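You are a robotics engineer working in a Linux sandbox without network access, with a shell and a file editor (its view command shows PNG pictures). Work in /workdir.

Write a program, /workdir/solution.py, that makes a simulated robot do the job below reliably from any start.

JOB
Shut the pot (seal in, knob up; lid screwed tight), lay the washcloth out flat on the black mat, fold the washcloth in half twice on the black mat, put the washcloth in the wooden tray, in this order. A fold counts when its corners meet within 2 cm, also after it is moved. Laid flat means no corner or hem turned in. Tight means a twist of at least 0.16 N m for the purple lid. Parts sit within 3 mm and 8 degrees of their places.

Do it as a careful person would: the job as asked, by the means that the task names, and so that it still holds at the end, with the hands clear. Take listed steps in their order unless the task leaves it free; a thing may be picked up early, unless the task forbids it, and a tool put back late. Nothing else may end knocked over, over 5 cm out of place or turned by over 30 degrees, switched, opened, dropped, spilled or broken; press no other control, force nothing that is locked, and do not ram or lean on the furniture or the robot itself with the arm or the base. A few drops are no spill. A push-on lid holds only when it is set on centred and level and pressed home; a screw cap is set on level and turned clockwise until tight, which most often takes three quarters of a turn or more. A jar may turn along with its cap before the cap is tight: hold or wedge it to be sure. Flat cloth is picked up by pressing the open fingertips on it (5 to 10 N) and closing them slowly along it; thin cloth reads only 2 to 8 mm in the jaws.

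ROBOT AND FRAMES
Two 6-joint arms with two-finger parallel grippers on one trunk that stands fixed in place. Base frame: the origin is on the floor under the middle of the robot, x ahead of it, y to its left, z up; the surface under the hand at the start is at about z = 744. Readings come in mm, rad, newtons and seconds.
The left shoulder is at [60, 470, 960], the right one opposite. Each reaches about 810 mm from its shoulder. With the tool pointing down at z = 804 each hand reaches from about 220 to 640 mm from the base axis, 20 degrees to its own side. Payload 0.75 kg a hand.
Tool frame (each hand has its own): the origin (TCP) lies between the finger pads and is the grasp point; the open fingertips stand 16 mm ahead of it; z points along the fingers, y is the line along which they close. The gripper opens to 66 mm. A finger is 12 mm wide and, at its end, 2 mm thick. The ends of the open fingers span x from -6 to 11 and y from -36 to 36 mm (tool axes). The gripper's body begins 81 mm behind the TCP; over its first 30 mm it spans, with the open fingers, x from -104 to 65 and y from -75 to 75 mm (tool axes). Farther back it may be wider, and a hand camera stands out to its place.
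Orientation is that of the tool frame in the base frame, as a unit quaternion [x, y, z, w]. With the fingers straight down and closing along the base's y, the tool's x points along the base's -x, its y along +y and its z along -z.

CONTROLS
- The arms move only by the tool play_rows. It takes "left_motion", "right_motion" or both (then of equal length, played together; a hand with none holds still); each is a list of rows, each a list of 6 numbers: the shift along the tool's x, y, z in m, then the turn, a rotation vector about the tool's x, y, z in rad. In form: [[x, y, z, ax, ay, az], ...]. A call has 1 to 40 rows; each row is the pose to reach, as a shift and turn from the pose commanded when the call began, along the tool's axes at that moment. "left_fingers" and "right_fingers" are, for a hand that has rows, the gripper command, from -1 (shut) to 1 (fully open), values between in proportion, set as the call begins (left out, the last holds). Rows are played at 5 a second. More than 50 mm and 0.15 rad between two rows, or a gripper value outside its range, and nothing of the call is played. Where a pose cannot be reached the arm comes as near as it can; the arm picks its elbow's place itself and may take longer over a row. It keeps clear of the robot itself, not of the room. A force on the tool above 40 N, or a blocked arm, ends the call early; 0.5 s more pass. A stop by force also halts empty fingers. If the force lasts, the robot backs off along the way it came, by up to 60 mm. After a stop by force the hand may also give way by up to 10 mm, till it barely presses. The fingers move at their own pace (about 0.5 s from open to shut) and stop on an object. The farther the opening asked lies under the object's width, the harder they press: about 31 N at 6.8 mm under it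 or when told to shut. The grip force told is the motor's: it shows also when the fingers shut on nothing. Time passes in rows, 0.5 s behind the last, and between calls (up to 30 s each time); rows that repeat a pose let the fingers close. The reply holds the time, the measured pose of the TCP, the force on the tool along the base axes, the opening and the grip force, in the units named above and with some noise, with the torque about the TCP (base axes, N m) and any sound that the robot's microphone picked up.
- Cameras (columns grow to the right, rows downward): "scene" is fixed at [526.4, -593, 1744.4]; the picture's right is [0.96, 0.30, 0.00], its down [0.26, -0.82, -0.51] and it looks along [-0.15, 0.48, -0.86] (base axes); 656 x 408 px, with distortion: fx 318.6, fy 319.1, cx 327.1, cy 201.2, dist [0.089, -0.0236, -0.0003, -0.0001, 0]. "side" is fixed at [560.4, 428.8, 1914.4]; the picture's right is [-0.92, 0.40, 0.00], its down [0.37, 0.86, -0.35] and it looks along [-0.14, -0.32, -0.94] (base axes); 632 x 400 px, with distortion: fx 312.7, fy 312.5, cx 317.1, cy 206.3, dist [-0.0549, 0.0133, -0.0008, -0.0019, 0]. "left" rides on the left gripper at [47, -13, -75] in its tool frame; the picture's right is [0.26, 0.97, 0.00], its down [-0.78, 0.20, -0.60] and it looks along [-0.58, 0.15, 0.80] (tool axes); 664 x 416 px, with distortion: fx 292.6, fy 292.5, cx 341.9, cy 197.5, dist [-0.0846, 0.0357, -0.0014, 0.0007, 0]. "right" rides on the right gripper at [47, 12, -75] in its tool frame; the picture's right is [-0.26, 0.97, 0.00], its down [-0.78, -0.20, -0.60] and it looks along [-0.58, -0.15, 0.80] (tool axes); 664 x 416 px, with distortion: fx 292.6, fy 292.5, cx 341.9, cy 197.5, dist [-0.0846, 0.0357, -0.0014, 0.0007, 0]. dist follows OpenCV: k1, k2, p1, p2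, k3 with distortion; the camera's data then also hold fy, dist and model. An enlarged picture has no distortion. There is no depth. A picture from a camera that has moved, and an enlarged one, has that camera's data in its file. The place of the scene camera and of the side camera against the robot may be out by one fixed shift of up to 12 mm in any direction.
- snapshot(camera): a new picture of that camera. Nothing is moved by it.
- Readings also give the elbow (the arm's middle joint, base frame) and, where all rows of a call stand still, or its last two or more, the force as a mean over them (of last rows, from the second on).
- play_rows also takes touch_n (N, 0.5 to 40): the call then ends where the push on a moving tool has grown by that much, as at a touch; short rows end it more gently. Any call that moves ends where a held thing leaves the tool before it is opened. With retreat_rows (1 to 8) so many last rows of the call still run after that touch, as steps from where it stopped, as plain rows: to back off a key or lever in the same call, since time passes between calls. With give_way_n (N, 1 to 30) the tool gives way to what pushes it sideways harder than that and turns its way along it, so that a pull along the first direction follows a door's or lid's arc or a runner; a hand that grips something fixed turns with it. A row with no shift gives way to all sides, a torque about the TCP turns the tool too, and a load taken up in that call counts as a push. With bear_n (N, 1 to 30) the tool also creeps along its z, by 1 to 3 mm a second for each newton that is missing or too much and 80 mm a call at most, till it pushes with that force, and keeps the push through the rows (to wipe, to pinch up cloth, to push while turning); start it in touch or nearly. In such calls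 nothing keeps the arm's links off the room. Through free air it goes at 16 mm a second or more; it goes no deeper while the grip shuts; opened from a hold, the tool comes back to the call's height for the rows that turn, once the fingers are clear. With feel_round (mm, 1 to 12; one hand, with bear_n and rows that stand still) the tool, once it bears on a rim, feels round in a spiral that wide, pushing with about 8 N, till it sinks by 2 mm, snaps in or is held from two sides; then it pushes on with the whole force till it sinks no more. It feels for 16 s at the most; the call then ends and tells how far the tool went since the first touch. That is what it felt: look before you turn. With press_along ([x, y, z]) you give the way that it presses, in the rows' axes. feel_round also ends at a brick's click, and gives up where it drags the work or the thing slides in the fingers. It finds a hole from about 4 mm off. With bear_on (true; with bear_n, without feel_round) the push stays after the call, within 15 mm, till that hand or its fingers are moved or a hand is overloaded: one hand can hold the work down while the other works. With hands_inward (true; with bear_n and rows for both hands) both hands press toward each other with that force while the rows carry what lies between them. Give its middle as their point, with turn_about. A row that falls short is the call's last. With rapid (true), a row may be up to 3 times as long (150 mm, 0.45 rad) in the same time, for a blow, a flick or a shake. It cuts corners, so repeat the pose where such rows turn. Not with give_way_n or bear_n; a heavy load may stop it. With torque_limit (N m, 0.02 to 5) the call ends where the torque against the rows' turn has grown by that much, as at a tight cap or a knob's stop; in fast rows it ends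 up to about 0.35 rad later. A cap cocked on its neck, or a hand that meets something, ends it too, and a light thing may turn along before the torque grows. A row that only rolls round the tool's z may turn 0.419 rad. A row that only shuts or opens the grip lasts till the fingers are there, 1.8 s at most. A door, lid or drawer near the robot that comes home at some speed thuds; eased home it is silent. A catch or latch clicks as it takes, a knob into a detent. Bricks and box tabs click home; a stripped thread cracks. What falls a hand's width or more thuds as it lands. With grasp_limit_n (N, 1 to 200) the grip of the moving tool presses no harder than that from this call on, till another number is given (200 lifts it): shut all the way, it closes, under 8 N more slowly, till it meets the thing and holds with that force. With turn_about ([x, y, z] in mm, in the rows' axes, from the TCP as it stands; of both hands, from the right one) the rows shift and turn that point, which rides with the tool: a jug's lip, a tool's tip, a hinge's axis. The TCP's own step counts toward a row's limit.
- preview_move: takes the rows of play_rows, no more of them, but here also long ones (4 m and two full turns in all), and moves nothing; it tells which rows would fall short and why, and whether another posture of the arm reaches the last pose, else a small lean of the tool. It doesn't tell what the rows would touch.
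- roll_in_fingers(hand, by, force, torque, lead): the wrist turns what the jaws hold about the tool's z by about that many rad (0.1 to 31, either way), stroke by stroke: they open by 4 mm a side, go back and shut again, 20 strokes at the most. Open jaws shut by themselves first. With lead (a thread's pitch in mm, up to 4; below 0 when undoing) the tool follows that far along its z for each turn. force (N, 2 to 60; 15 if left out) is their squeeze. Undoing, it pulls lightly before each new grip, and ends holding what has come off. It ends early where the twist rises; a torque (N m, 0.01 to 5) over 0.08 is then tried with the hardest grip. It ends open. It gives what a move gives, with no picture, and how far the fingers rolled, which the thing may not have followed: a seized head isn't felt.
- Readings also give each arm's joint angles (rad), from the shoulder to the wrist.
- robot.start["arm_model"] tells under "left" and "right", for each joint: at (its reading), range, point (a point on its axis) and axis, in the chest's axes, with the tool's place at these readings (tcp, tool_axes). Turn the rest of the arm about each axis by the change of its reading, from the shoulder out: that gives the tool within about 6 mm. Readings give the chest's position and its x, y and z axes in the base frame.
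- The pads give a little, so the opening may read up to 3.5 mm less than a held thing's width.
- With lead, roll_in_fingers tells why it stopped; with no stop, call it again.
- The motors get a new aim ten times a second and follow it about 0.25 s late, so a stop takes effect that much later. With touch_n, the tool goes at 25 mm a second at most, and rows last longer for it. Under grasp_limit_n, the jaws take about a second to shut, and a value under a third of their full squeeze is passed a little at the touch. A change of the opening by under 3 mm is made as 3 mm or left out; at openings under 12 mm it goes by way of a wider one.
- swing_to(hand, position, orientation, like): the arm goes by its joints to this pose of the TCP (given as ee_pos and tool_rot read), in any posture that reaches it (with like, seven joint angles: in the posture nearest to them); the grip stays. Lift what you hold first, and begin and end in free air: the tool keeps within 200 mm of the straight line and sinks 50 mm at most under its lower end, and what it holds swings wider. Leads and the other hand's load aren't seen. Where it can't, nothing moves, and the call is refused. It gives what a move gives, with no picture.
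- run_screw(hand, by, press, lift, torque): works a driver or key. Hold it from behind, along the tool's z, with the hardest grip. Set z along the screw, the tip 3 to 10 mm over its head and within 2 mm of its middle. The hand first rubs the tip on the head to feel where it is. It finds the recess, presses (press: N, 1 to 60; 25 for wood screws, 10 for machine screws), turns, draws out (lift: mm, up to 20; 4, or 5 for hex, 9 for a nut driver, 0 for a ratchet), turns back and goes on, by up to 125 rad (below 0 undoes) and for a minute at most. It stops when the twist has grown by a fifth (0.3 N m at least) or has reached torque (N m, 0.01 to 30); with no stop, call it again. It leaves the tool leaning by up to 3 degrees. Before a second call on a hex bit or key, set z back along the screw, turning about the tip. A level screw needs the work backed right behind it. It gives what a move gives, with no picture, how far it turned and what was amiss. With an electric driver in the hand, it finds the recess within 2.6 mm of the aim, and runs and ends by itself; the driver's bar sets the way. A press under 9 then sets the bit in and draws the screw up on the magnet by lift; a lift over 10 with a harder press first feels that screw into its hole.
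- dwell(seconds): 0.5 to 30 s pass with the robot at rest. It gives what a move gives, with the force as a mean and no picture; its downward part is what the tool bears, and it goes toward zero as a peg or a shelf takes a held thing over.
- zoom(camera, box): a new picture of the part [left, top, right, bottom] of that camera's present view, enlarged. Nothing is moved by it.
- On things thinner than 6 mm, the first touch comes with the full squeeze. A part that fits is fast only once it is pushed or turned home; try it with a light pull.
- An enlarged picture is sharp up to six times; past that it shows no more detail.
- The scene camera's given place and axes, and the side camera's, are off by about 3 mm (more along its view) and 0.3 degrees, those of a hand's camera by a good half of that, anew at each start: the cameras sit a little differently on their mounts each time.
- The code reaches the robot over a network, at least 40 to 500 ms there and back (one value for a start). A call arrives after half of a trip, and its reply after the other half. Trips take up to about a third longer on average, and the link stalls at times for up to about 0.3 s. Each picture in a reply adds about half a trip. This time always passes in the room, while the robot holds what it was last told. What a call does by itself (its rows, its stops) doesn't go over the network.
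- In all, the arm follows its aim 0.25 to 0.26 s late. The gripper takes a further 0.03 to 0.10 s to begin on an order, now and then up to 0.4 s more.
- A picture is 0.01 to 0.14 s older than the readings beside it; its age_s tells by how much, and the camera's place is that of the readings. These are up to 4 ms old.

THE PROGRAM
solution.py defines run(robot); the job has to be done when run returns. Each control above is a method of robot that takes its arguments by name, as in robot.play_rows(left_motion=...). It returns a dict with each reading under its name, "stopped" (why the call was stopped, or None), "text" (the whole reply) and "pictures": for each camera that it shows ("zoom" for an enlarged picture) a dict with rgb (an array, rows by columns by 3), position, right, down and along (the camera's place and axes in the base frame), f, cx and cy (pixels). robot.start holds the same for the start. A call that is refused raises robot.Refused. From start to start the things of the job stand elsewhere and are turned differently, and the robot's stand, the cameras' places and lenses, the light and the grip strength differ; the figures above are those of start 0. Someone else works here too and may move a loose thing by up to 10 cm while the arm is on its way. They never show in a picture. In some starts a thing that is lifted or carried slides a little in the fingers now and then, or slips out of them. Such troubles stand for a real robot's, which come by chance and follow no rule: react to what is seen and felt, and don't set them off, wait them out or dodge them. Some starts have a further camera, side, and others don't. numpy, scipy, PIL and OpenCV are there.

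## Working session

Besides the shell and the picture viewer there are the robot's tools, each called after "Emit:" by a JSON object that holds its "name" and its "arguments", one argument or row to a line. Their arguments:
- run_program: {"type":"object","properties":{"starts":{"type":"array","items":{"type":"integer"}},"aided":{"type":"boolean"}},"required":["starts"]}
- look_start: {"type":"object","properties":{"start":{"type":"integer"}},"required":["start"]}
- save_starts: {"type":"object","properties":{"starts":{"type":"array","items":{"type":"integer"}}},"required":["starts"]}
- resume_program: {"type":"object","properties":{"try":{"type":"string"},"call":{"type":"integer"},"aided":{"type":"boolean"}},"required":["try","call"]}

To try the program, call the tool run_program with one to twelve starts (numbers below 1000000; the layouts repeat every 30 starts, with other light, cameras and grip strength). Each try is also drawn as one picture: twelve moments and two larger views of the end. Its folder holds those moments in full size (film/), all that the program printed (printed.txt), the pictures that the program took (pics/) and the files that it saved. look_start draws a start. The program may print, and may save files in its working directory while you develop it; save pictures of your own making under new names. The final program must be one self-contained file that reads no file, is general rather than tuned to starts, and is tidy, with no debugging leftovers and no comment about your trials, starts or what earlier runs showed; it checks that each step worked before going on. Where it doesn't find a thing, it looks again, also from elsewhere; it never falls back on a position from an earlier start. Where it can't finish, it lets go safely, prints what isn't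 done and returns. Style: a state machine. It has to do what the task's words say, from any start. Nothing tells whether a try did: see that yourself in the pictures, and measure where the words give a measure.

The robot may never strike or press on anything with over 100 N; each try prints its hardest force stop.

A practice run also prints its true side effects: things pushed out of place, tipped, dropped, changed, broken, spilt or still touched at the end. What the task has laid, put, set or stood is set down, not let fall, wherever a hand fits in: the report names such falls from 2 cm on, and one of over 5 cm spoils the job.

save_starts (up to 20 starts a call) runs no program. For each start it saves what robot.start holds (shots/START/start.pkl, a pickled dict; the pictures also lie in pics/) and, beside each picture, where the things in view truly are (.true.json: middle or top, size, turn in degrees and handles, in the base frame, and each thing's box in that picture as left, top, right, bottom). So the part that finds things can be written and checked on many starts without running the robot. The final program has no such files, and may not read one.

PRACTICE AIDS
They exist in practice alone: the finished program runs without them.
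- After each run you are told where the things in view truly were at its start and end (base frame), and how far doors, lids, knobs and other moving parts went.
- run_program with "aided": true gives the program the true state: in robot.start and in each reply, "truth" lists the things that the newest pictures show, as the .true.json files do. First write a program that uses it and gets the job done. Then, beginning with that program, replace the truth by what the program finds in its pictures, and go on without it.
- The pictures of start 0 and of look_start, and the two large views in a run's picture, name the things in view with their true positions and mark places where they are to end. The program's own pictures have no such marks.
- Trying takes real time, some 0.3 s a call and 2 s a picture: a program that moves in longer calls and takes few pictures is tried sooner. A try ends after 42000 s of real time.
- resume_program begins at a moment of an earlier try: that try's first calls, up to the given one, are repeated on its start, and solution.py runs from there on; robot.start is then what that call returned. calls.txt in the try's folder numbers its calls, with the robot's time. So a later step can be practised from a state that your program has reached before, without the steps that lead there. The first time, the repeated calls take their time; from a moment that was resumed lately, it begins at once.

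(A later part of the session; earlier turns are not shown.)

View /workdir/viz/a.png

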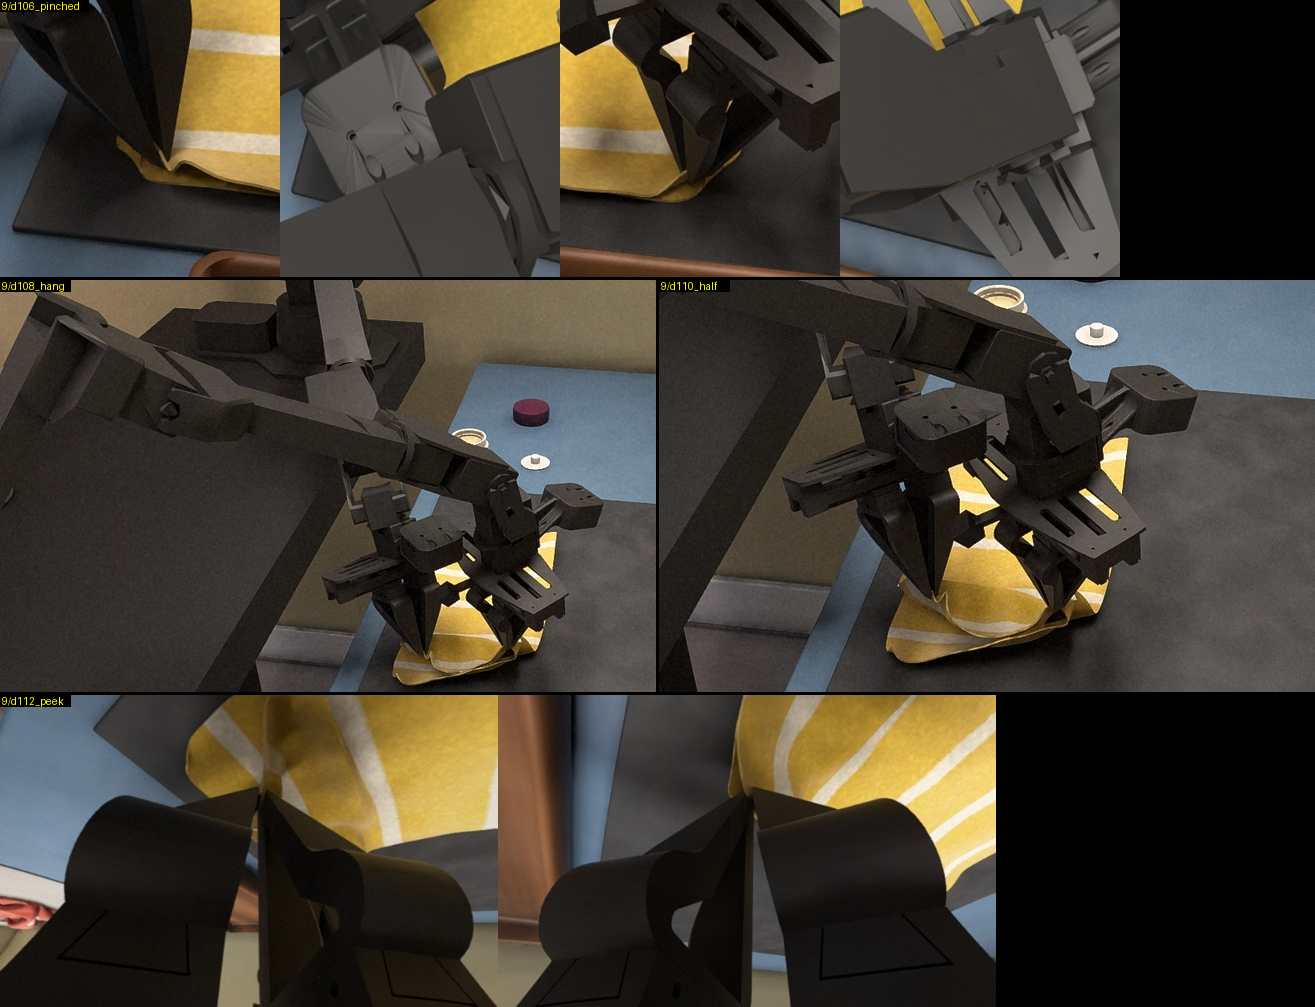

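```bash
cd /workdir && ls -la . src exp tools runs && wc -l src/* exp/*
```

```text
.:
total 108
drwxr-xr-x 11 agent agent  4096 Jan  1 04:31 .
drwxr-xr-x 22 root  root   4096 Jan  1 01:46 ..
drwxr-xr-x  2 agent agent  4096 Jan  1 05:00 __pycache__
drwxr-xr-x  2 agent agent  4096 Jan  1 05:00 exp
-rwxr-xr-x  1 agent agent   174 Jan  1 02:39 mk
drwxr-xr-x  2 agent agent  4096 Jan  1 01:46 pics
-rw-r--r--  1 agent agent    91 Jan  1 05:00 queue.txt
drwxr-xr-x 40 agent agent  4096 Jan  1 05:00 runs
drwxr-xr-x 52 agent agent  4096 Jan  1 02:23 shots
-rwxr-xr-x  1 agent agent   229 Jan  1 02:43 show
-rw-r--r--  1 agent agent 46623 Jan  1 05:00 solution.py
drwxr-xr-x  2 agent agent  4096 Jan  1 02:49 src
drwxr-xr-x  3 agent agent  4096 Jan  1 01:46 start0
drwxr-xr-x  2 agent agent  4096 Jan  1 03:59 tools
drwxr-xr-x  2 agent agent  4096 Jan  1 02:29 viz

exp:
total 56
drwxr-xr-x  2 agent agent 4096 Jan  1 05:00 .
drwxr-xr-x 11 agent agent 4096 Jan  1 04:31 ..
-rw-r--r--  1 agent agent 5240 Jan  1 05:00 base.py
-rw-r--r--  1 agent agent  960 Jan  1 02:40 c1.py
-rw-r--r--  1 agent agent 4048 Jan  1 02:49 c2.py
-rw-r--r--  1 agent agent 3032 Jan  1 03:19 c3.py
-rw-r--r--  1 agent agent 3898 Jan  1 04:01 c4.py
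-rw-r--r--  1 agent agent 1048 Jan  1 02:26 cal.py
-rw-r--r--  1 agent agent 1420 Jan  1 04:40 f1.py
-rw-r--r--  1 agent agent 1652 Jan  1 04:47 f2.py
-rw-r--r--  1 agent agent 1859 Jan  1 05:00 f3.py
-rw-r--r--  1 agent agent 1032 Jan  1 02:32 hyst.py
-rw-r--r--  1 agent agent 3732 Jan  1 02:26 lib.py

runs:
total 160
drwxr-xr-x 40 agent agent 4096 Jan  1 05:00 .
drwxr-xr-x 11 agent agent 4096 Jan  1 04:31 ..
drwxr-xr-x  4 agent agent 4096 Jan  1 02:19 003_start0
drwxr-xr-x  4 agent agent 4096 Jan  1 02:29 005_start0
drwxr-xr-x  4 agent agent 4096 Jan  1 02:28 005_start14
drwxr-xr-x  4 agent agent 4096 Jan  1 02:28 005_start3
drwxr-xr-x  4 agent agent 4096 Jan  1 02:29 005_start8
drwxr-xr-x  4 agent agent 4096 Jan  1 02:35 006_start0
drwxr-xr-x  4 agent agent 4096 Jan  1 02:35 006_start33
drwxr-xr-x  4 agent agent 4096 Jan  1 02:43 007_start0
drwxr-xr-x  4 agent agent 4096 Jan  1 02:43 007_start8
drwxr-xr-x  4 agent agent 4096 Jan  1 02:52 008_start0
drwxr-xr-x  4 agent agent 4096 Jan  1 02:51 008_start1
drwxr-xr-x  4 agent agent 4096 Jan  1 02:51 008_start12
drwxr-xr-x  4 agent agent 4096 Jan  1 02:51 008_start14
drwxr-xr-x  4 agent agent 4096 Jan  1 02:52 008_start3
drwxr-xr-x  4 agent agent 4096 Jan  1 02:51 008_start6
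drwxr-xr-x  4 agent agent 4096 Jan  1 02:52 008_start8
drwxr-xr-x  4 agent agent 4096 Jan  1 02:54 008_start9
drwxr-xr-x  4 agent agent 4096 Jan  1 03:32 009_start0
drwxr-xr-x  4 agent agent 4096 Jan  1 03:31 009_start12
drwxr-xr-x  4 agent agent 4096 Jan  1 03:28 009_start14
drwxr-xr-x  4 agent agent 4096 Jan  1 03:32 009_start23
drwxr-xr-x  4 agent agent 4096 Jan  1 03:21 009_start3
drwxr-xr-x  4 agent agent 4096 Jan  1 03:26 009_start5
drwxr-xr-x  4 agent agent 4096 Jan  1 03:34 009_start8
drwxr-xr-x  4 agent agent 4096 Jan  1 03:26 009_start9
drwxr-xr-x  4 agent agent 4096 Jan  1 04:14 010_start0
drwxr-xr-x  4 agent agent 4096 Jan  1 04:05 010_start14
drwxr-xr-x  4 agent agent 4096 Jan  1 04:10 010_start23
drwxr-xr-x  4 agent agent 4096 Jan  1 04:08 010_start5
drwxr-xr-x  4 agent agent 4096 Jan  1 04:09 010_start8
drwxr-xr-x  4 agent agent 4096 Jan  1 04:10 010_start9
drwxr-xr-x  4 agent agent 4096 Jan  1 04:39 011_start9
drwxr-xr-x  4 agent agent 4096 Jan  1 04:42 012_start9
drwxr-xr-x  4 agent agent 4096 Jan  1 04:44 013_start9
drwxr-xr-x  4 agent agent 4096 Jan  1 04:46 014_start9
drwxr-xr-x  4 agent agent 4096 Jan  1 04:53 015_start9
drwxr-xr-x  4 agent agent 4096 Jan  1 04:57 016_start9
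drwxr-xr-x  4 agent agent 4096 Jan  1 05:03 017_start9

src:
total 60
drwxr-xr-x  2 agent agent  4096 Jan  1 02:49 .
drwxr-xr-x 11 agent agent  4096 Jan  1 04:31 ..
-rw-r--r--  1 agent agent  2567 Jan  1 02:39 10_geometry.py
-rw-r--r--  1 agent agent  9048 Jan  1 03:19 20_picture.py
-rw-r--r--  1 agent agent 12563 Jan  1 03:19 30_arm.py
-rw-r--r--  1 agent agent  1984 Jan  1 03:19 40_survey.py
-rw-r--r--  1 agent agent  6071 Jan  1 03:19 60_clothview.py
-rw-r--r--  1 agent agent  3518 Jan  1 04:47 65_clothmoves.py
-rw-r--r--  1 agent agent  3773 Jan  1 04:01 dev.py

tools:
total 52
drwxr-xr-x  2 agent agent 4096 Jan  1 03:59 .
drwxr-xr-x 11 agent agent 4096 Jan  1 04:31 ..
-rw-r--r--  1 agent agent 3511 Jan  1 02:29 calfit.py
-rw-r--r--  1 agent agent 2680 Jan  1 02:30 calfit2.py
-rw-r--r--  1 agent agent 3224 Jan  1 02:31 calfit3.py
-rw-r--r--  1 agent agent 1056 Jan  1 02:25 cam.py
-rw-r--r--  1 agent agent 1621 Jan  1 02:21 camerr.py
-rw-r--r--  1 agent agent  821 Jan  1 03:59 flow.py
-rw-r--r--  1 agent agent 1491 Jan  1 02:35 hy.py
-rw-r--r--  1 agent agent 1357 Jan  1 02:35 hy2.py
-rw-r--r--  1 agent agent  794 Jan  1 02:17 mont.py
-rw-r--r--  1 agent agent  957 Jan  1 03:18 off.py
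-rw-r--r--  1 agent agent  563 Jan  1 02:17 summ.py
  100 src/10_geometry.py
  194 src/20_picture.py
  249 src/30_arm.py
   49 src/40_survey.py
  116 src/60_clothview.py
   83 src/65_clothmoves.py
   51 src/dev.py
   88 exp/base.py
   18 exp/c1.py
   64 exp/c2.py
   47 exp/c3.py
   57 exp/c4.py
   17 exp/cal.py
   26 exp/f1.py
   25 exp/f2.py
   29 exp/f3.py
   18 exp/hyst.py
   72 exp/lib.py
 1303 total
```

```bash
cd /workdir && cat src/10_geometry.py src/20_picture.py
```

```text
"""Shut the pot, spread the washcloth on the mat, fold it twice and lay it in the tray.

Lengths are in mm and angles in rad. Places are in the base frame as the scene camera
shows it; each arm is calibrated into that frame by looking at the mat.
"""
import cv2
import numpy as np
from scipy.optimize import least_squares
from scipy.spatial.transform import Rotation

LEFT, RIGHT = "left", "right"
UP = np.array([0.0, 0.0, 1.0])

MAT_Z = 744.0
TABLE_Z = 740.0
MAT_HALF = np.array([210.0, 215.0])

FINGER_TIP = 16.0
FULL_OPENING = 66.0


class Trouble(Exception):
    """A step did not work."""


def unit(v):
    v = np.asarray(v, float)
    return v / (np.linalg.norm(v, axis=-1, keepdims=True) + 1e-12)


def length(v):
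    return float(np.linalg.norm(v))


def turn(rotation_vector):
    return cv2.Rodrigues(np.asarray(rotation_vector, float))[0]


def rotation_vector(matrix):
    return Rotation.from_matrix(matrix).as_rotvec()


def heading(angle):
    return np.array([np.cos(angle), np.sin(angle)])


def bearing(v):
    return float(np.arctan2(v[1], v[0]))


def across(v):
    return np.stack([-v[..., 1], v[..., 0]], axis=-1)


def wrap(angle, period=2 * np.pi):
    return (angle + period / 2) % period - period / 2


def at_height(xy, z):
    xy = np.asarray(xy, float)[..., :2]
    return np.concatenate([xy, np.broadcast_to(z, xy.shape[:-1])[..., None]], axis=-1)


def tool_axes(yaw, tilt=0.0, towards=None):
    """Fingers down, the camera looking along yaw; the tips then swung out by tilt."""
    towards = yaw if towards is None else towards
    swing = turn(tilt * np.array([np.sin(towards), -np.cos(towards), 0.0]))
    return swing @ turn(yaw * UP) @ np.diag([-1.0, 1.0, -1.0])


class Pose:
    def __init__(self, p, R):
        self.p = np.array(p, float)
        self.R = np.array(R, float)

    def __matmul__(self, other):
        return Pose(self.p + self.R @ other.p, self.R @ other.R)

    def inverse(self):
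        return Pose(-self.R.T @ self.p, self.R.T)

    def shifted(self, shift):
        return Pose(self.p + shift, self.R)

    def twisted(self, twist):
        """Turned about its own origin by twist[:3] and shifted by twist[3:], in base axes."""
        return Pose(self.p + twist[3:], turn(twist[:3]) @ self.R)

    def twist_to(self, other):
        return np.r_[rotation_vector(other.R @ self.R.T), other.p - self.p]

    @property
    def tip(self):
        return self.p + FINGER_TIP * self.R[:, 2]

    @staticmethod
    def with_tip(tip, R):
        return Pose(np.asarray(tip, float) - FINGER_TIP * R[:, 2], R)


class Picture:
    """A camera picture. Its colours are (blue, green, light) log ratios to the table's."""

    def __init__(self, data, table_colour=None):
        self.rgb = np.asarray(data["rgb"])
        self.pose = Pose(data["position"], np.column_stack([data[k] for k in ("right", "down", "along")]))
        self.focal = np.array([data["f"], data.get("fy", data["f"])], float)
        self.centre = np.array([data["cx"], data["cy"]], float)
        self.distortion = np.array(data.get("dist", np.zeros(5)), float)
        self.size = np.array(self.rgb.shape[1::-1])
        smooth = cv2.GaussianBlur(self.rgb.astype(np.float32), (0, 0), 0.8) + 3
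        red, green, blue = np.log(smooth).transpose(2, 0, 1)
        colour = np.dstack([blue - red, green - (red + blue) / 2, np.log(smooth.mean(axis=2))])
        if table_colour is None:
            lit = colour[colour[..., 2] > np.log(45)]
            table_colour = np.median(lit[lit[:, 0] > np.percentile(lit[:, 0], 98) - 0.15], axis=0)
        self.table_colour = table_colour
        self.colour = (colour - table_colour).astype(np.float32)
        self.hidden = np.zeros(self.rgb.shape[:2], np.float32)

    def project(self, points, pose=None):
        """Pixels of base-frame points; far outside the picture for those out of view."""
        pose = pose or self.pose
        local = (np.asarray(points, float) - pose.p) @ pose.R
        depth = np.maximum(local[..., 2], 1e-3)
        x, y = np.clip(local[..., 0] / depth, -2, 2), np.clip(local[..., 1] / depth, -2, 2)
        k1, k2, p1, p2, k3 = self.distortion
        r2 = x * x + y * y
        gain = np.maximum(1 + r2 * (k1 + r2 * (k2 + r2 * k3)), 0.7)
        bent = np.stack([x * gain + 2 * p1 * x * y + p2 * (r2 + 2 * x * x),
                         y * gain + 2 * p2 * x * y + p1 * (r2 + 2 * y * y)], axis=-1)
        return self.centre + self.focal * bent

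    def rays(self, pixels):
        pixels = np.asarray(pixels, float)
        bent = ((pixels - self.centre) / self.focal).reshape(-1, 1, 2)
        straight = cv2.undistortPoints(bent, np.eye(3), self.distortion).reshape(pixels.shape)
        return unit(at_height(straight, 1.0) @ self.pose.R.T)

    def on_plane(self, pixels, z):
        rays = self.rays(pixels)
        return self.pose.p + rays * ((z - self.pose.p[2]) / np.minimum(rays[..., 2:], -1e-3))

    def holds(self, pixels, margin=0):
        return ((pixels >= margin) & (pixels <= self.size - 1 - margin)).all(axis=-1)

    def sample(self, pixels, image=None):
        """Colours at a two-dimensional array of pixels; NaN outside the picture."""
        image = self.colour if image is None else image
        pixels = np.asarray(pixels, np.float32)
        return cv2.remap(image, pixels[..., 0], pixels[..., 1], cv2.INTER_LINEAR, borderValue=(np.nan,) * 4)


class Plan:
    """A level grid on which pictures are laid out as seen from above."""

    def __init__(self, centre, half, step):
        half = np.broadcast_to(half, 2)
        self.corner = np.asarray(centre, float)[:2] + half
        self.step = float(step)
        self.shape = tuple(np.round(2 * half / step).astype(int) + 1)
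        rows, columns = np.indices(self.shape)
        self.xy = self.place(np.dstack([columns, rows]))

    def place(self, cells):
        return self.corner - self.step * np.asarray(cells, float)[..., ::-1]

    def cell(self, xy):
        return ((self.corner - np.asarray(xy, float)[..., :2]) / self.step)[..., ::-1]

    def draw(self, picture, z, image=None):
        return picture.sample(picture.project(at_height(self.xy, z)), image)


def disc(radius):
    size = 2 * int(round(radius)) + 1
    return cv2.getStructuringElement(cv2.MORPH_ELLIPSE, (size, size))


def is_table(colour):
    return (colour[..., 0] > -0.15) & (colour[..., 1] > -0.15) & (colour[..., 2] > -0.9)


def is_mat(colour):
    return (np.abs(colour[..., 0] + 0.34) < 0.15) & (np.abs(colour[..., 2] + 0.45) < 0.5)


class Mat:
    def __init__(self, centre, yaw=0.0):
        self.centre = np.asarray(centre, float)
        self.yaw = float(yaw)
        self.axes = np.array([heading(yaw), across(heading(yaw))])

    def place(self, local):
        return self.centre + np.asarray(local, float) @ self.axes

    def local(self, xy):
        return (np.asarray(xy, float)[..., :2] - self.centre) @ self.axes.T

    def outline(self, per_side=40):
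        """Points along the edge and the outward direction at each."""
        along = np.linspace(-0.96, 0.96, per_side)[:, None]
        normals = np.array([[1.0, 0], [-1, 0], [0, 1], [0, -1]])
        points = np.concatenate([(n + along * across(n)) * MAT_HALF for n in normals])
        return self.place(points), np.repeat(normals, per_side, axis=0) @ self.axes

    def match_edge(self, picture, reach):
        """Outline points that show as a step from mat to table within reach pixels."""
        points, outward = self.outline()
        facing = ((picture.pose.p[:2] - points) * outward).sum(axis=1) > 0
        points = at_height(points, np.where(facing, TABLE_Z, MAT_Z))
        pixels = picture.project(points)
        normals = across(unit(picture.project(points + at_height(across(outward), 0.0)) - pixels))
        normals *= np.sign(((picture.project(points + at_height(outward, 0.0)) - pixels) * normals).sum(axis=1))[:, None]
        offsets = np.arange(-reach - 4, reach + 4.1, 0.5)
        colour = picture.sample(pixels[:, None] + normals[:, None] * offsets[:, None])
        mat, table, blue = is_mat(colour), is_table(colour), colour[..., 0]
        middle = (blue[:, :-16] + blue[:, 16:]) / 2
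        before, after = blue[:, 8:-8] - middle, blue[:, 9:-7] - middle
        step = mat[:, :-16] & mat[:, 2:-14] & table[:, 14:-2] & table[:, 16:] & (before <= 0) & (after > 0)
        step &= blue[:, 16:] - blue[:, :-16] > 0.2
        nearest = np.argmin(np.where(step, np.abs(offsets[8:-8]), np.inf), axis=1)
        rows = np.flatnonzero(step.any(axis=1) & picture.holds(pixels, -reach))
        k = nearest[rows]
        offset = offsets[k + 8] + 0.5 * before[rows, k] / (before[rows, k] - after[rows, k])
        return EdgeMatch(picture, points[rows], pixels[rows] + normals[rows] * offset[:, None], normals[rows])


class EdgeMatch:
    def __init__(self, picture, points, pixels, normals):
        self.picture, self.points, self.pixels, self.normals = picture, points, pixels, normals

    def misses(self, pose):
        return ((self.picture.project(self.points, pose) - self.pixels) * self.normals).sum(axis=1)


def robust_fit(misses, spread, start=None, scale=1.0, rounds=6):
    """Parameters, a priori 0 +- spread, that bring misses(parameters) to 0 but for outliers."""
    spread = np.asarray(spread, float)
    x = np.zeros(len(spread)) if start is None else start / spread
    for _ in range(rounds):
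        r = misses(x * spread)
        jacobian = np.column_stack([(misses((x + d) * spread) - r) / 1e-3 for d in 1e-3 * np.eye(len(x))])
        step = np.zeros(len(x))
        for width in (8 * scale, 3 * scale, scale, scale):
            weighted = jacobian.T / (scale ** 2 * (1 + ((r + jacobian @ step) / width) ** 2))
            step = -np.linalg.solve(weighted @ jacobian + np.eye(len(x)), weighted @ r + x)
        x += step
        if np.abs(step).max() < 0.01:
            break
    return x * spread


def find_mat(picture):
    """The mat is the rectangle without table colour that has table colour all round."""
    plan = Plan([550, 0], [600, 700], 5)
    table = is_table(plan.draw(picture, MAT_Z)).astype(np.float32)

    def total(margin):
        size = (np.round((MAT_HALF + margin) / plan.step).astype(int) * 2 + 1)[::-1]
        return cv2.boxFilter(table, -1, tuple(size), normalize=False, borderType=cv2.BORDER_CONSTANT)

    score = total(20) - 2 * total(0) - 0.3 * total(-20)
    score /= 8 * MAT_HALF.mean() * 20 / plan.step ** 2
    best = np.unravel_index(np.argmax(score), score.shape)
    if score[best] < 0.3:
        return None
    mat = Mat(plan.xy[best])
    for reach in (8, 4):
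        match = mat.match_edge(picture, reach)
        if len(match.points) < 50:
            return None
        origin = at_height(mat.centre, 0.0)

        def misses(x):
            motion = Pose(origin + [x[0], x[1], 0], turn(x[2] * UP)) @ Pose(-origin, np.eye(3))
            return match.misses(motion.inverse() @ picture.pose)

        x = robust_fit(misses, [20, 20, 0.05])
        mat = Mat(mat.centre + x[:2], mat.yaw + x[2])
    return mat


def table_ends(pictures, mat):
    """How far the table goes ahead and to the left; walls may stand there."""
    plan = Plan(mat.centre, [500, 900], 4)
    points = []
    for picture in pictures:
        table = cv2.morphologyEx(is_table(plan.draw(picture, TABLE_Z)).astype(np.uint8), cv2.MORPH_OPEN, disc(2))
        labels, statistics = cv2.connectedComponentsWithStats(table)[1:3]
        points.append(plan.xy[(labels > 0) & (statistics[labels, cv2.CC_STAT_AREA] * plan.step ** 2 > 15000)])
    return np.percentile(np.concatenate(points), 99.8, axis=0)
```

```bash
cd /workdir && cat src/30_arm.py src/40_survey.py
```

```text
class Arm:
    """One arm: its geometry, its calibration and the play that friction gives its joints."""

    PLAY = np.array([1.2, 10.5, 6.5, 0.8, 3.2, 2.4]) / 1000
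    # Joint offsets, sag, shoulder shift, link lengths, and the camera mount's turn and shift.
    SPREAD = np.r_[0.02, 0.015, 0.015, 0.06, 0.06, 0.08, [0.008] * 3, 10, 10, 5, 2.5, 2.5, [0.005] * 3, [1.5] * 3]
    STRETCH = 575.0
    BODY = np.array([[x, y, z] for x, y in ((-104, -35), (-104, 35), (65, -40), (65, 40), (0, -75), (0, 75))
                     for z in (-81, -140)], float)

    def __init__(self, name, start):
        model = start["arm_model"][name]
        points = np.array(model["point"], float)
        self.name = name
        self.side = 1.0 if name == LEFT else -1.0
        self.shoulder = np.array(start["chest position"]) + points[1]
        self.upper, self.fore = length(points[3] - points[1]), length(points[5] - points[3])
        self.hand = length(model["tcp"] - points[5])
        self.calibration = np.zeros(len(self.SPREAD))
        self.lag = np.zeros(6)
        self.fingers = None
        self.walls = np.full(2, np.inf)
        self.read(start)
        self.mount = self.reading.inverse() @ Picture(start["pictures"][name]).pose

    def read(self, reply):
        rotation = Rotation.from_quat(reply[self.name + "_tool_rot"]).as_matrix()
        self.reading = Pose(reply[self.name + "_ee_pos"], rotation)
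        self.opening = reply[self.name + "_opening"]
        self.force = np.array(reply.get(self.name + "_mean force", reply[self.name + "_force"]))
        self.moment = np.array(reply[self.name + "_moment"])

    @property
    def pose(self):
        return self.true_pose(self.reading)

    def wrist(self, pose):
        return pose.p - self.hand * pose.R[:, 2]

    def joints(self, pose):
        """The six joint axes, and a point on each, with the tool at this pose."""
        wrist = self.wrist(pose)
        span = wrist - self.shoulder
        pitch = unit([-span[1], span[0], 0.0])
        distance = min(length(span), self.upper + self.fore - 1)
        bend = np.arccos((self.upper ** 2 + distance ** 2 - self.fore ** 2) / (2 * self.upper * distance))
        elbow = self.shoulder + self.upper * turn(-bend * pitch) @ unit(span)
        forearm = unit(wrist - elbow)
        axes = np.array([UP, pitch, pitch, forearm, unit(np.cross(forearm, pose.R[:, 2])), pose.R[:, 2]])
        return axes, np.array([self.shoulder, self.shoulder, elbow, wrist, wrist, wrist])

    def jacobian(self, pose):
        axes, points = self.joints(pose)
        return np.hstack([axes, np.cross(axes, pose.p - points)]).T

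    def true_pose(self, reading, calibration=None, joints=None):
        x = self.calibration if calibration is None else calibration
        axes, points = joints or self.joints(reading)
        load = (points[3] + reading.p) / 2
        levers = (np.cross(load - points, -UP) * axes).sum(axis=1) / 400
        angles = x[:6] + np.array([0, x[6], x[7], x[8], x[8], 0]) * levers
        p, R = reading.p, reading.R
        for axis, point, angle in zip(axes[::-1], points[::-1], angles[::-1]):
            joint = turn(axis * angle)
            p, R = point + joint @ (p - point), joint @ R
        return Pose(p + x[9:12] + x[12] * unit(points[2] - points[1]) + x[13] * axes[3], R)

    def reading_for(self, pose):
        reading = pose
        for _ in range(3):
            reading = reading @ self.true_pose(reading).inverse() @ pose
        return reading

    def true_mount(self, calibration=None):
        x = self.calibration if calibration is None else calibration
        return self.mount.twisted(x[14:20])

    def place_picture(self, picture):
        """Gives a picture from this hand its calibrated pose."""
        if not hasattr(picture, "reading"):
            picture.reading = picture.pose @ self.mount.inverse()
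        picture.tool = self.true_pose(picture.reading)
        picture.pose = picture.tool @ self.true_mount()

    def calibrate(self, pictures, mat, reaches):
        """Fits the calibration to the mat's edges; returns how many edge points agree."""
        joints = [self.joints(picture.reading) for picture in pictures]
        for reach in reaches:
            matches = [mat.match_edge(picture, reach) for picture in pictures]

            def misses(x):
                mount = self.true_mount(x)
                return np.concatenate([match.misses(self.true_pose(match.picture.reading, x, j) @ mount)
                                       for match, j in zip(matches, joints)])

            self.calibration = robust_fit(misses, self.SPREAD, self.calibration, max(1.5, reach / 8), rounds=3)
            for picture in pictures:
                self.place_picture(picture)
        errors = np.abs(misses(self.calibration))
        log("calibrate", self.name, len(errors), (errors < 1.5).sum(), np.median(errors).round(2), np.degrees(self.calibration[:9]), self.calibration[9:14], np.degrees(self.calibration[14:17]), self.calibration[17:])  # DEV
        return int((errors < 1.5).sum())

    def reaches(self, pose, stretch=None):
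        axes, points = self.joints(pose)
        span = points[3] - self.shoulder
        roll = np.arccos(np.clip(axes[4] @ pose.R[:, 1], -1, 1))
        bend = np.arccos(axes[3] @ axes[5])
        body = pose.p + self.BODY @ pose.R.T
        return (length(span) < (stretch or self.STRETCH) and length(span[:2]) > 150
                and 0.3 < bend < 2.05 and roll < 2.8 and axes[4] @ axes[1] > 0.3
                and (body[:, :2] < self.walls - 10).all() and body[:, 2].min() > MAT_Z + 15)

    def balls(self):
        """Centres and radii of balls that fill the arm as it stands."""
        pose = self.pose
        points = self.joints(pose)[1]
        chain = [(points[1], 70), (points[2], 65), (points[3], 60), (pose.p - 120 * pose.R[:, 2], 105),
                 (pose.p - 45 * pose.R[:, 2], 55), (pose.tip, 8 + self.opening / 2)]
        return [(a + (b - a) * t, r + (s - r) * t)
                for (a, r), (b, s) in zip(chain, chain[1:]) for t in np.linspace(0, 1, 8)]

    def azimuth(self, point):
        return bearing(np.asarray(point)[:2] - self.shoulder[:2])

    def rows(self, poses):
        """Rows that lead through these poses, with each joint's play taken up."""
        command = self.reading.twisted(self.jacobian(self.reading) @ self.lag)
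        previous, lag, rows, lags = self.reading, self.lag, [np.zeros(6)], []
        for pose in poses:
            reading = self.reading_for(pose)
            jacobian = self.jacobian(reading)
            change = np.linalg.lstsq(jacobian, previous.twist_to(reading), rcond=None)[0]
            lag = np.clip(lag + change * self.PLAY / 0.0006, -self.PLAY, self.PLAY)
            row = command.inverse() @ reading.twisted(jacobian @ lag)
            step = np.r_[row.p / 1000, rotation_vector(row.R)] - rows[-1]
            rows.append(rows[-1] + step / max(1, length(step[:3]) / 0.049, length(step[3:]) / 0.147))
            lags.append(lag)
            previous = reading
        return np.round(rows[1:], 5).tolist(), lags


class Rig:
    """The robot: calibrated moves and pictures."""

    def __init__(self, robot):
        self.robot = robot
        self.left, self.right = Arm(LEFT, robot.start), Arm(RIGHT, robot.start)
        self.arms = (self.left, self.right)
        self.first = {name: Picture(data) for name, data in robot.start["pictures"].items()}
        self.fixed = {name: picture.pose for name, picture in self.first.items() if name not in (LEFT, RIGHT)}
        self.reply = robot.start

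    def other(self, arm):
        return self.right if arm is self.left else self.left

    def call(self, control, **arguments):
        try:
            self.reply = getattr(self.robot, control)(**arguments)
        except self.robot.Refused as refusal:
            raise Trouble(f"{control} was refused: {refusal}") from refusal
        note_reply(control, arguments, self.reply)  # DEV
        if LEFT + "_ee_pos" in self.reply:
            for arm in self.arms:
                arm.read(self.reply)
        return self.reply

    def play(self, paths, openings=None, **options):
        """Plays a pose a row for each arm in paths; returns why it stopped early, if it did."""
        count = max(len(path) for path in paths.values())
        for first in range(0, count, 40):
            arguments, lags = dict(options), {}
            for arm, path in paths.items():
                poses = (path + path[-1:] * (count - len(path)))[first:first + 40]
                arguments[arm.name + "_motion"], lags[arm] = arm.rows(poses)
                if openings and arm in openings:
                    arguments[arm.name + "_fingers"] = float(np.clip(2 * openings[arm] / FULL_OPENING - 1, -1, 1))
            stopped = self.call("play_rows", **arguments)["stopped"]
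            for arm in paths:
                arm.lag = lags[arm][-1]
            if stopped:
                return stopped
        return None

    def move(self, goals, speed=170.0, rest=0, **options):
        """Leads each arm in straight legs through its goal or list of goals, all in step."""
        legs = {arm: [arm.pose] + (goal if isinstance(goal, list) else [goal]) for arm, goal in goals.items()}
        count = max(len(stops) for stops in legs.values())
        paths = {arm: [] for arm in goals}
        for k in range(1, count):
            starts = {arm: stops[min(k - 1, len(stops) - 1)] for arm, stops in legs.items()}
            twists = {arm: starts[arm].twist_to(stops[min(k, len(stops) - 1)]) for arm, stops in legs.items()}
            rows = max(max(length(t[3:]) / (speed / 5), length(t[:3]) / 0.12) for t in twists.values())
            rows = max(1, int(np.ceil(rows)))
            for arm in goals:
                paths[arm] += [starts[arm].twisted(twists[arm] * i / rows) for i in range(1, rows + 1)]
        return self.play({arm: path + path[-1:] * rest for arm, path in paths.items()}, **options)

    def still(self, arms, rows=1, openings=None, **options):
        """Rows that stand still, to work the fingers or to bear on something."""
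        for arm in arms:
            options[arm.name + "_motion"] = [[0.0] * 6] * rows
            if openings and arm in openings:
                options[arm.name + "_fingers"] = float(np.clip(2 * openings[arm] / FULL_OPENING - 1, -1, 1))
        return self.call("play_rows", **options)["stopped"]

    def look(self, camera, box=None):
        """A picture, enlarged if a box is given, with its calibrated pose."""
        if box is None:
            data = self.call("snapshot", camera=camera)["pictures"][camera]
        else:
            data = self.call("zoom", camera=camera, box=[int(round(v)) for v in box])["pictures"]["zoom"]
        picture = Picture(data, self.first[camera].table_colour)
        if camera in self.fixed:
            picture.pose = self.fixed[camera]
        else:
            getattr(self, camera).place_picture(picture)
        self.mark_hidden(camera, picture)
        note_picture(camera, picture)  # DEV
        return picture

    def mark_hidden(self, camera, picture):
        """Marks the pixels in which the robot itself shows."""
        picture.hidden = np.zeros(picture.rgb.shape[:2], np.float32)
        for arm in self.arms:
            if arm.name != camera:
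                for centre, radius in arm.balls():
                    depth = (centre - picture.pose.p) @ picture.pose.R[:, 2]
                    if depth > radius:
                        pixel = picture.project(centre).astype(int).tolist()
                        cv2.circle(picture.hidden, pixel, int(picture.focal[0] * radius / depth), 1.0, -1)
            elif arm.fingers is not None:
                pixels = np.indices(picture.size).T
                whole = self.first[camera].project(picture.pose.p + picture.rays(pixels), picture.pose)
                picture.hidden = np.fmax(picture.hidden, picture.sample(whole, arm.fingers))

    def look_at(self, camera, points):
        """The part of a camera's view that holds these points, enlarged."""
        first = self.first[camera]
        if camera in self.fixed:
            pose = self.fixed[camera]
        else:
            pose = getattr(self, camera).pose @ getattr(self, camera).true_mount()
        pixels = np.clip(first.project(points, pose), 0, first.size)
        low, high = pixels.min(axis=0), pixels.max(axis=0)
        if (high - low).min() < 12:
            return self.look(camera)
        return self.look(camera, np.r_[low, high])


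def within_reach(arm, pose):
    """The pose, drawn in towards the shoulder as far as it needs to be."""
    for _ in range(40):
        if length(arm.wrist(pose) - arm.shoulder) < arm.STRETCH - 15:
            break
        pose = pose.shifted(-10 * at_height(heading(arm.azimuth(pose.p)), 0.0))
    return pose


def rest_pose(arm):
    return Pose(arm.shoulder + [230, -arm.side * 30, 60], tool_axes(-arm.side * 0.15))


def park(rig, arms=None):
    """Up first, then back beside the shoulder, where no view of the table is blocked."""
    goals = {}
    for arm in arms or rig.arms:
        here = arm.pose
        goals[arm] = [within_reach(arm, Pose(at_height(here.p, max(here.p[2], 880)), here.R)), rest_pose(arm)]
    rig.move(goals, speed=200)


# Places from the mat's middle (y to the arm's own side), height, yaw and tilt in degrees.
SURVEY_VIEWS = ((-200, 330, 990, -50, -15), (-200, 150, 1010, -25, -10), (-230, 150, 900, 10, 15),
                (-60, 160, 890, -50, 30), (20, 230, 960, -115, 20), (-120, 260, 930, -80, 0))


def finger_mask(pictures):
    """Pixels that are dark in all of a hand's pictures."""
    light = np.sort([picture.colour[..., 2] for picture in pictures], axis=0)[-2]
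    return cv2.dilate((light < -0.85).astype(np.uint8), disc(5)).astype(np.float32)


def calibrate_arms(rig, mat):
    pictures = {arm: [] for arm in rig.arms}
    for x, y, z, yaw, tilt in SURVEY_VIEWS:
        goals = {}
        for arm in rig.arms:
            place = at_height(mat.place([x, arm.side * y]), z)
            axes = tool_axes(arm.side * np.radians(yaw), np.radians(tilt), arm.azimuth(place))
            goals[arm] = within_reach(arm, Pose(place, axes))
        rig.move(goals, speed=200, rest=2)
        for arm in rig.arms:
            pictures[arm].append(rig.look(arm.name))
    for arm in rig.arms:
        arm.fingers = finger_mask(pictures[arm])
    return all([arm.calibrate(pictures[arm], mat, (60, 40, 20, 10, 5)) > 150 for arm in rig.arms])
```

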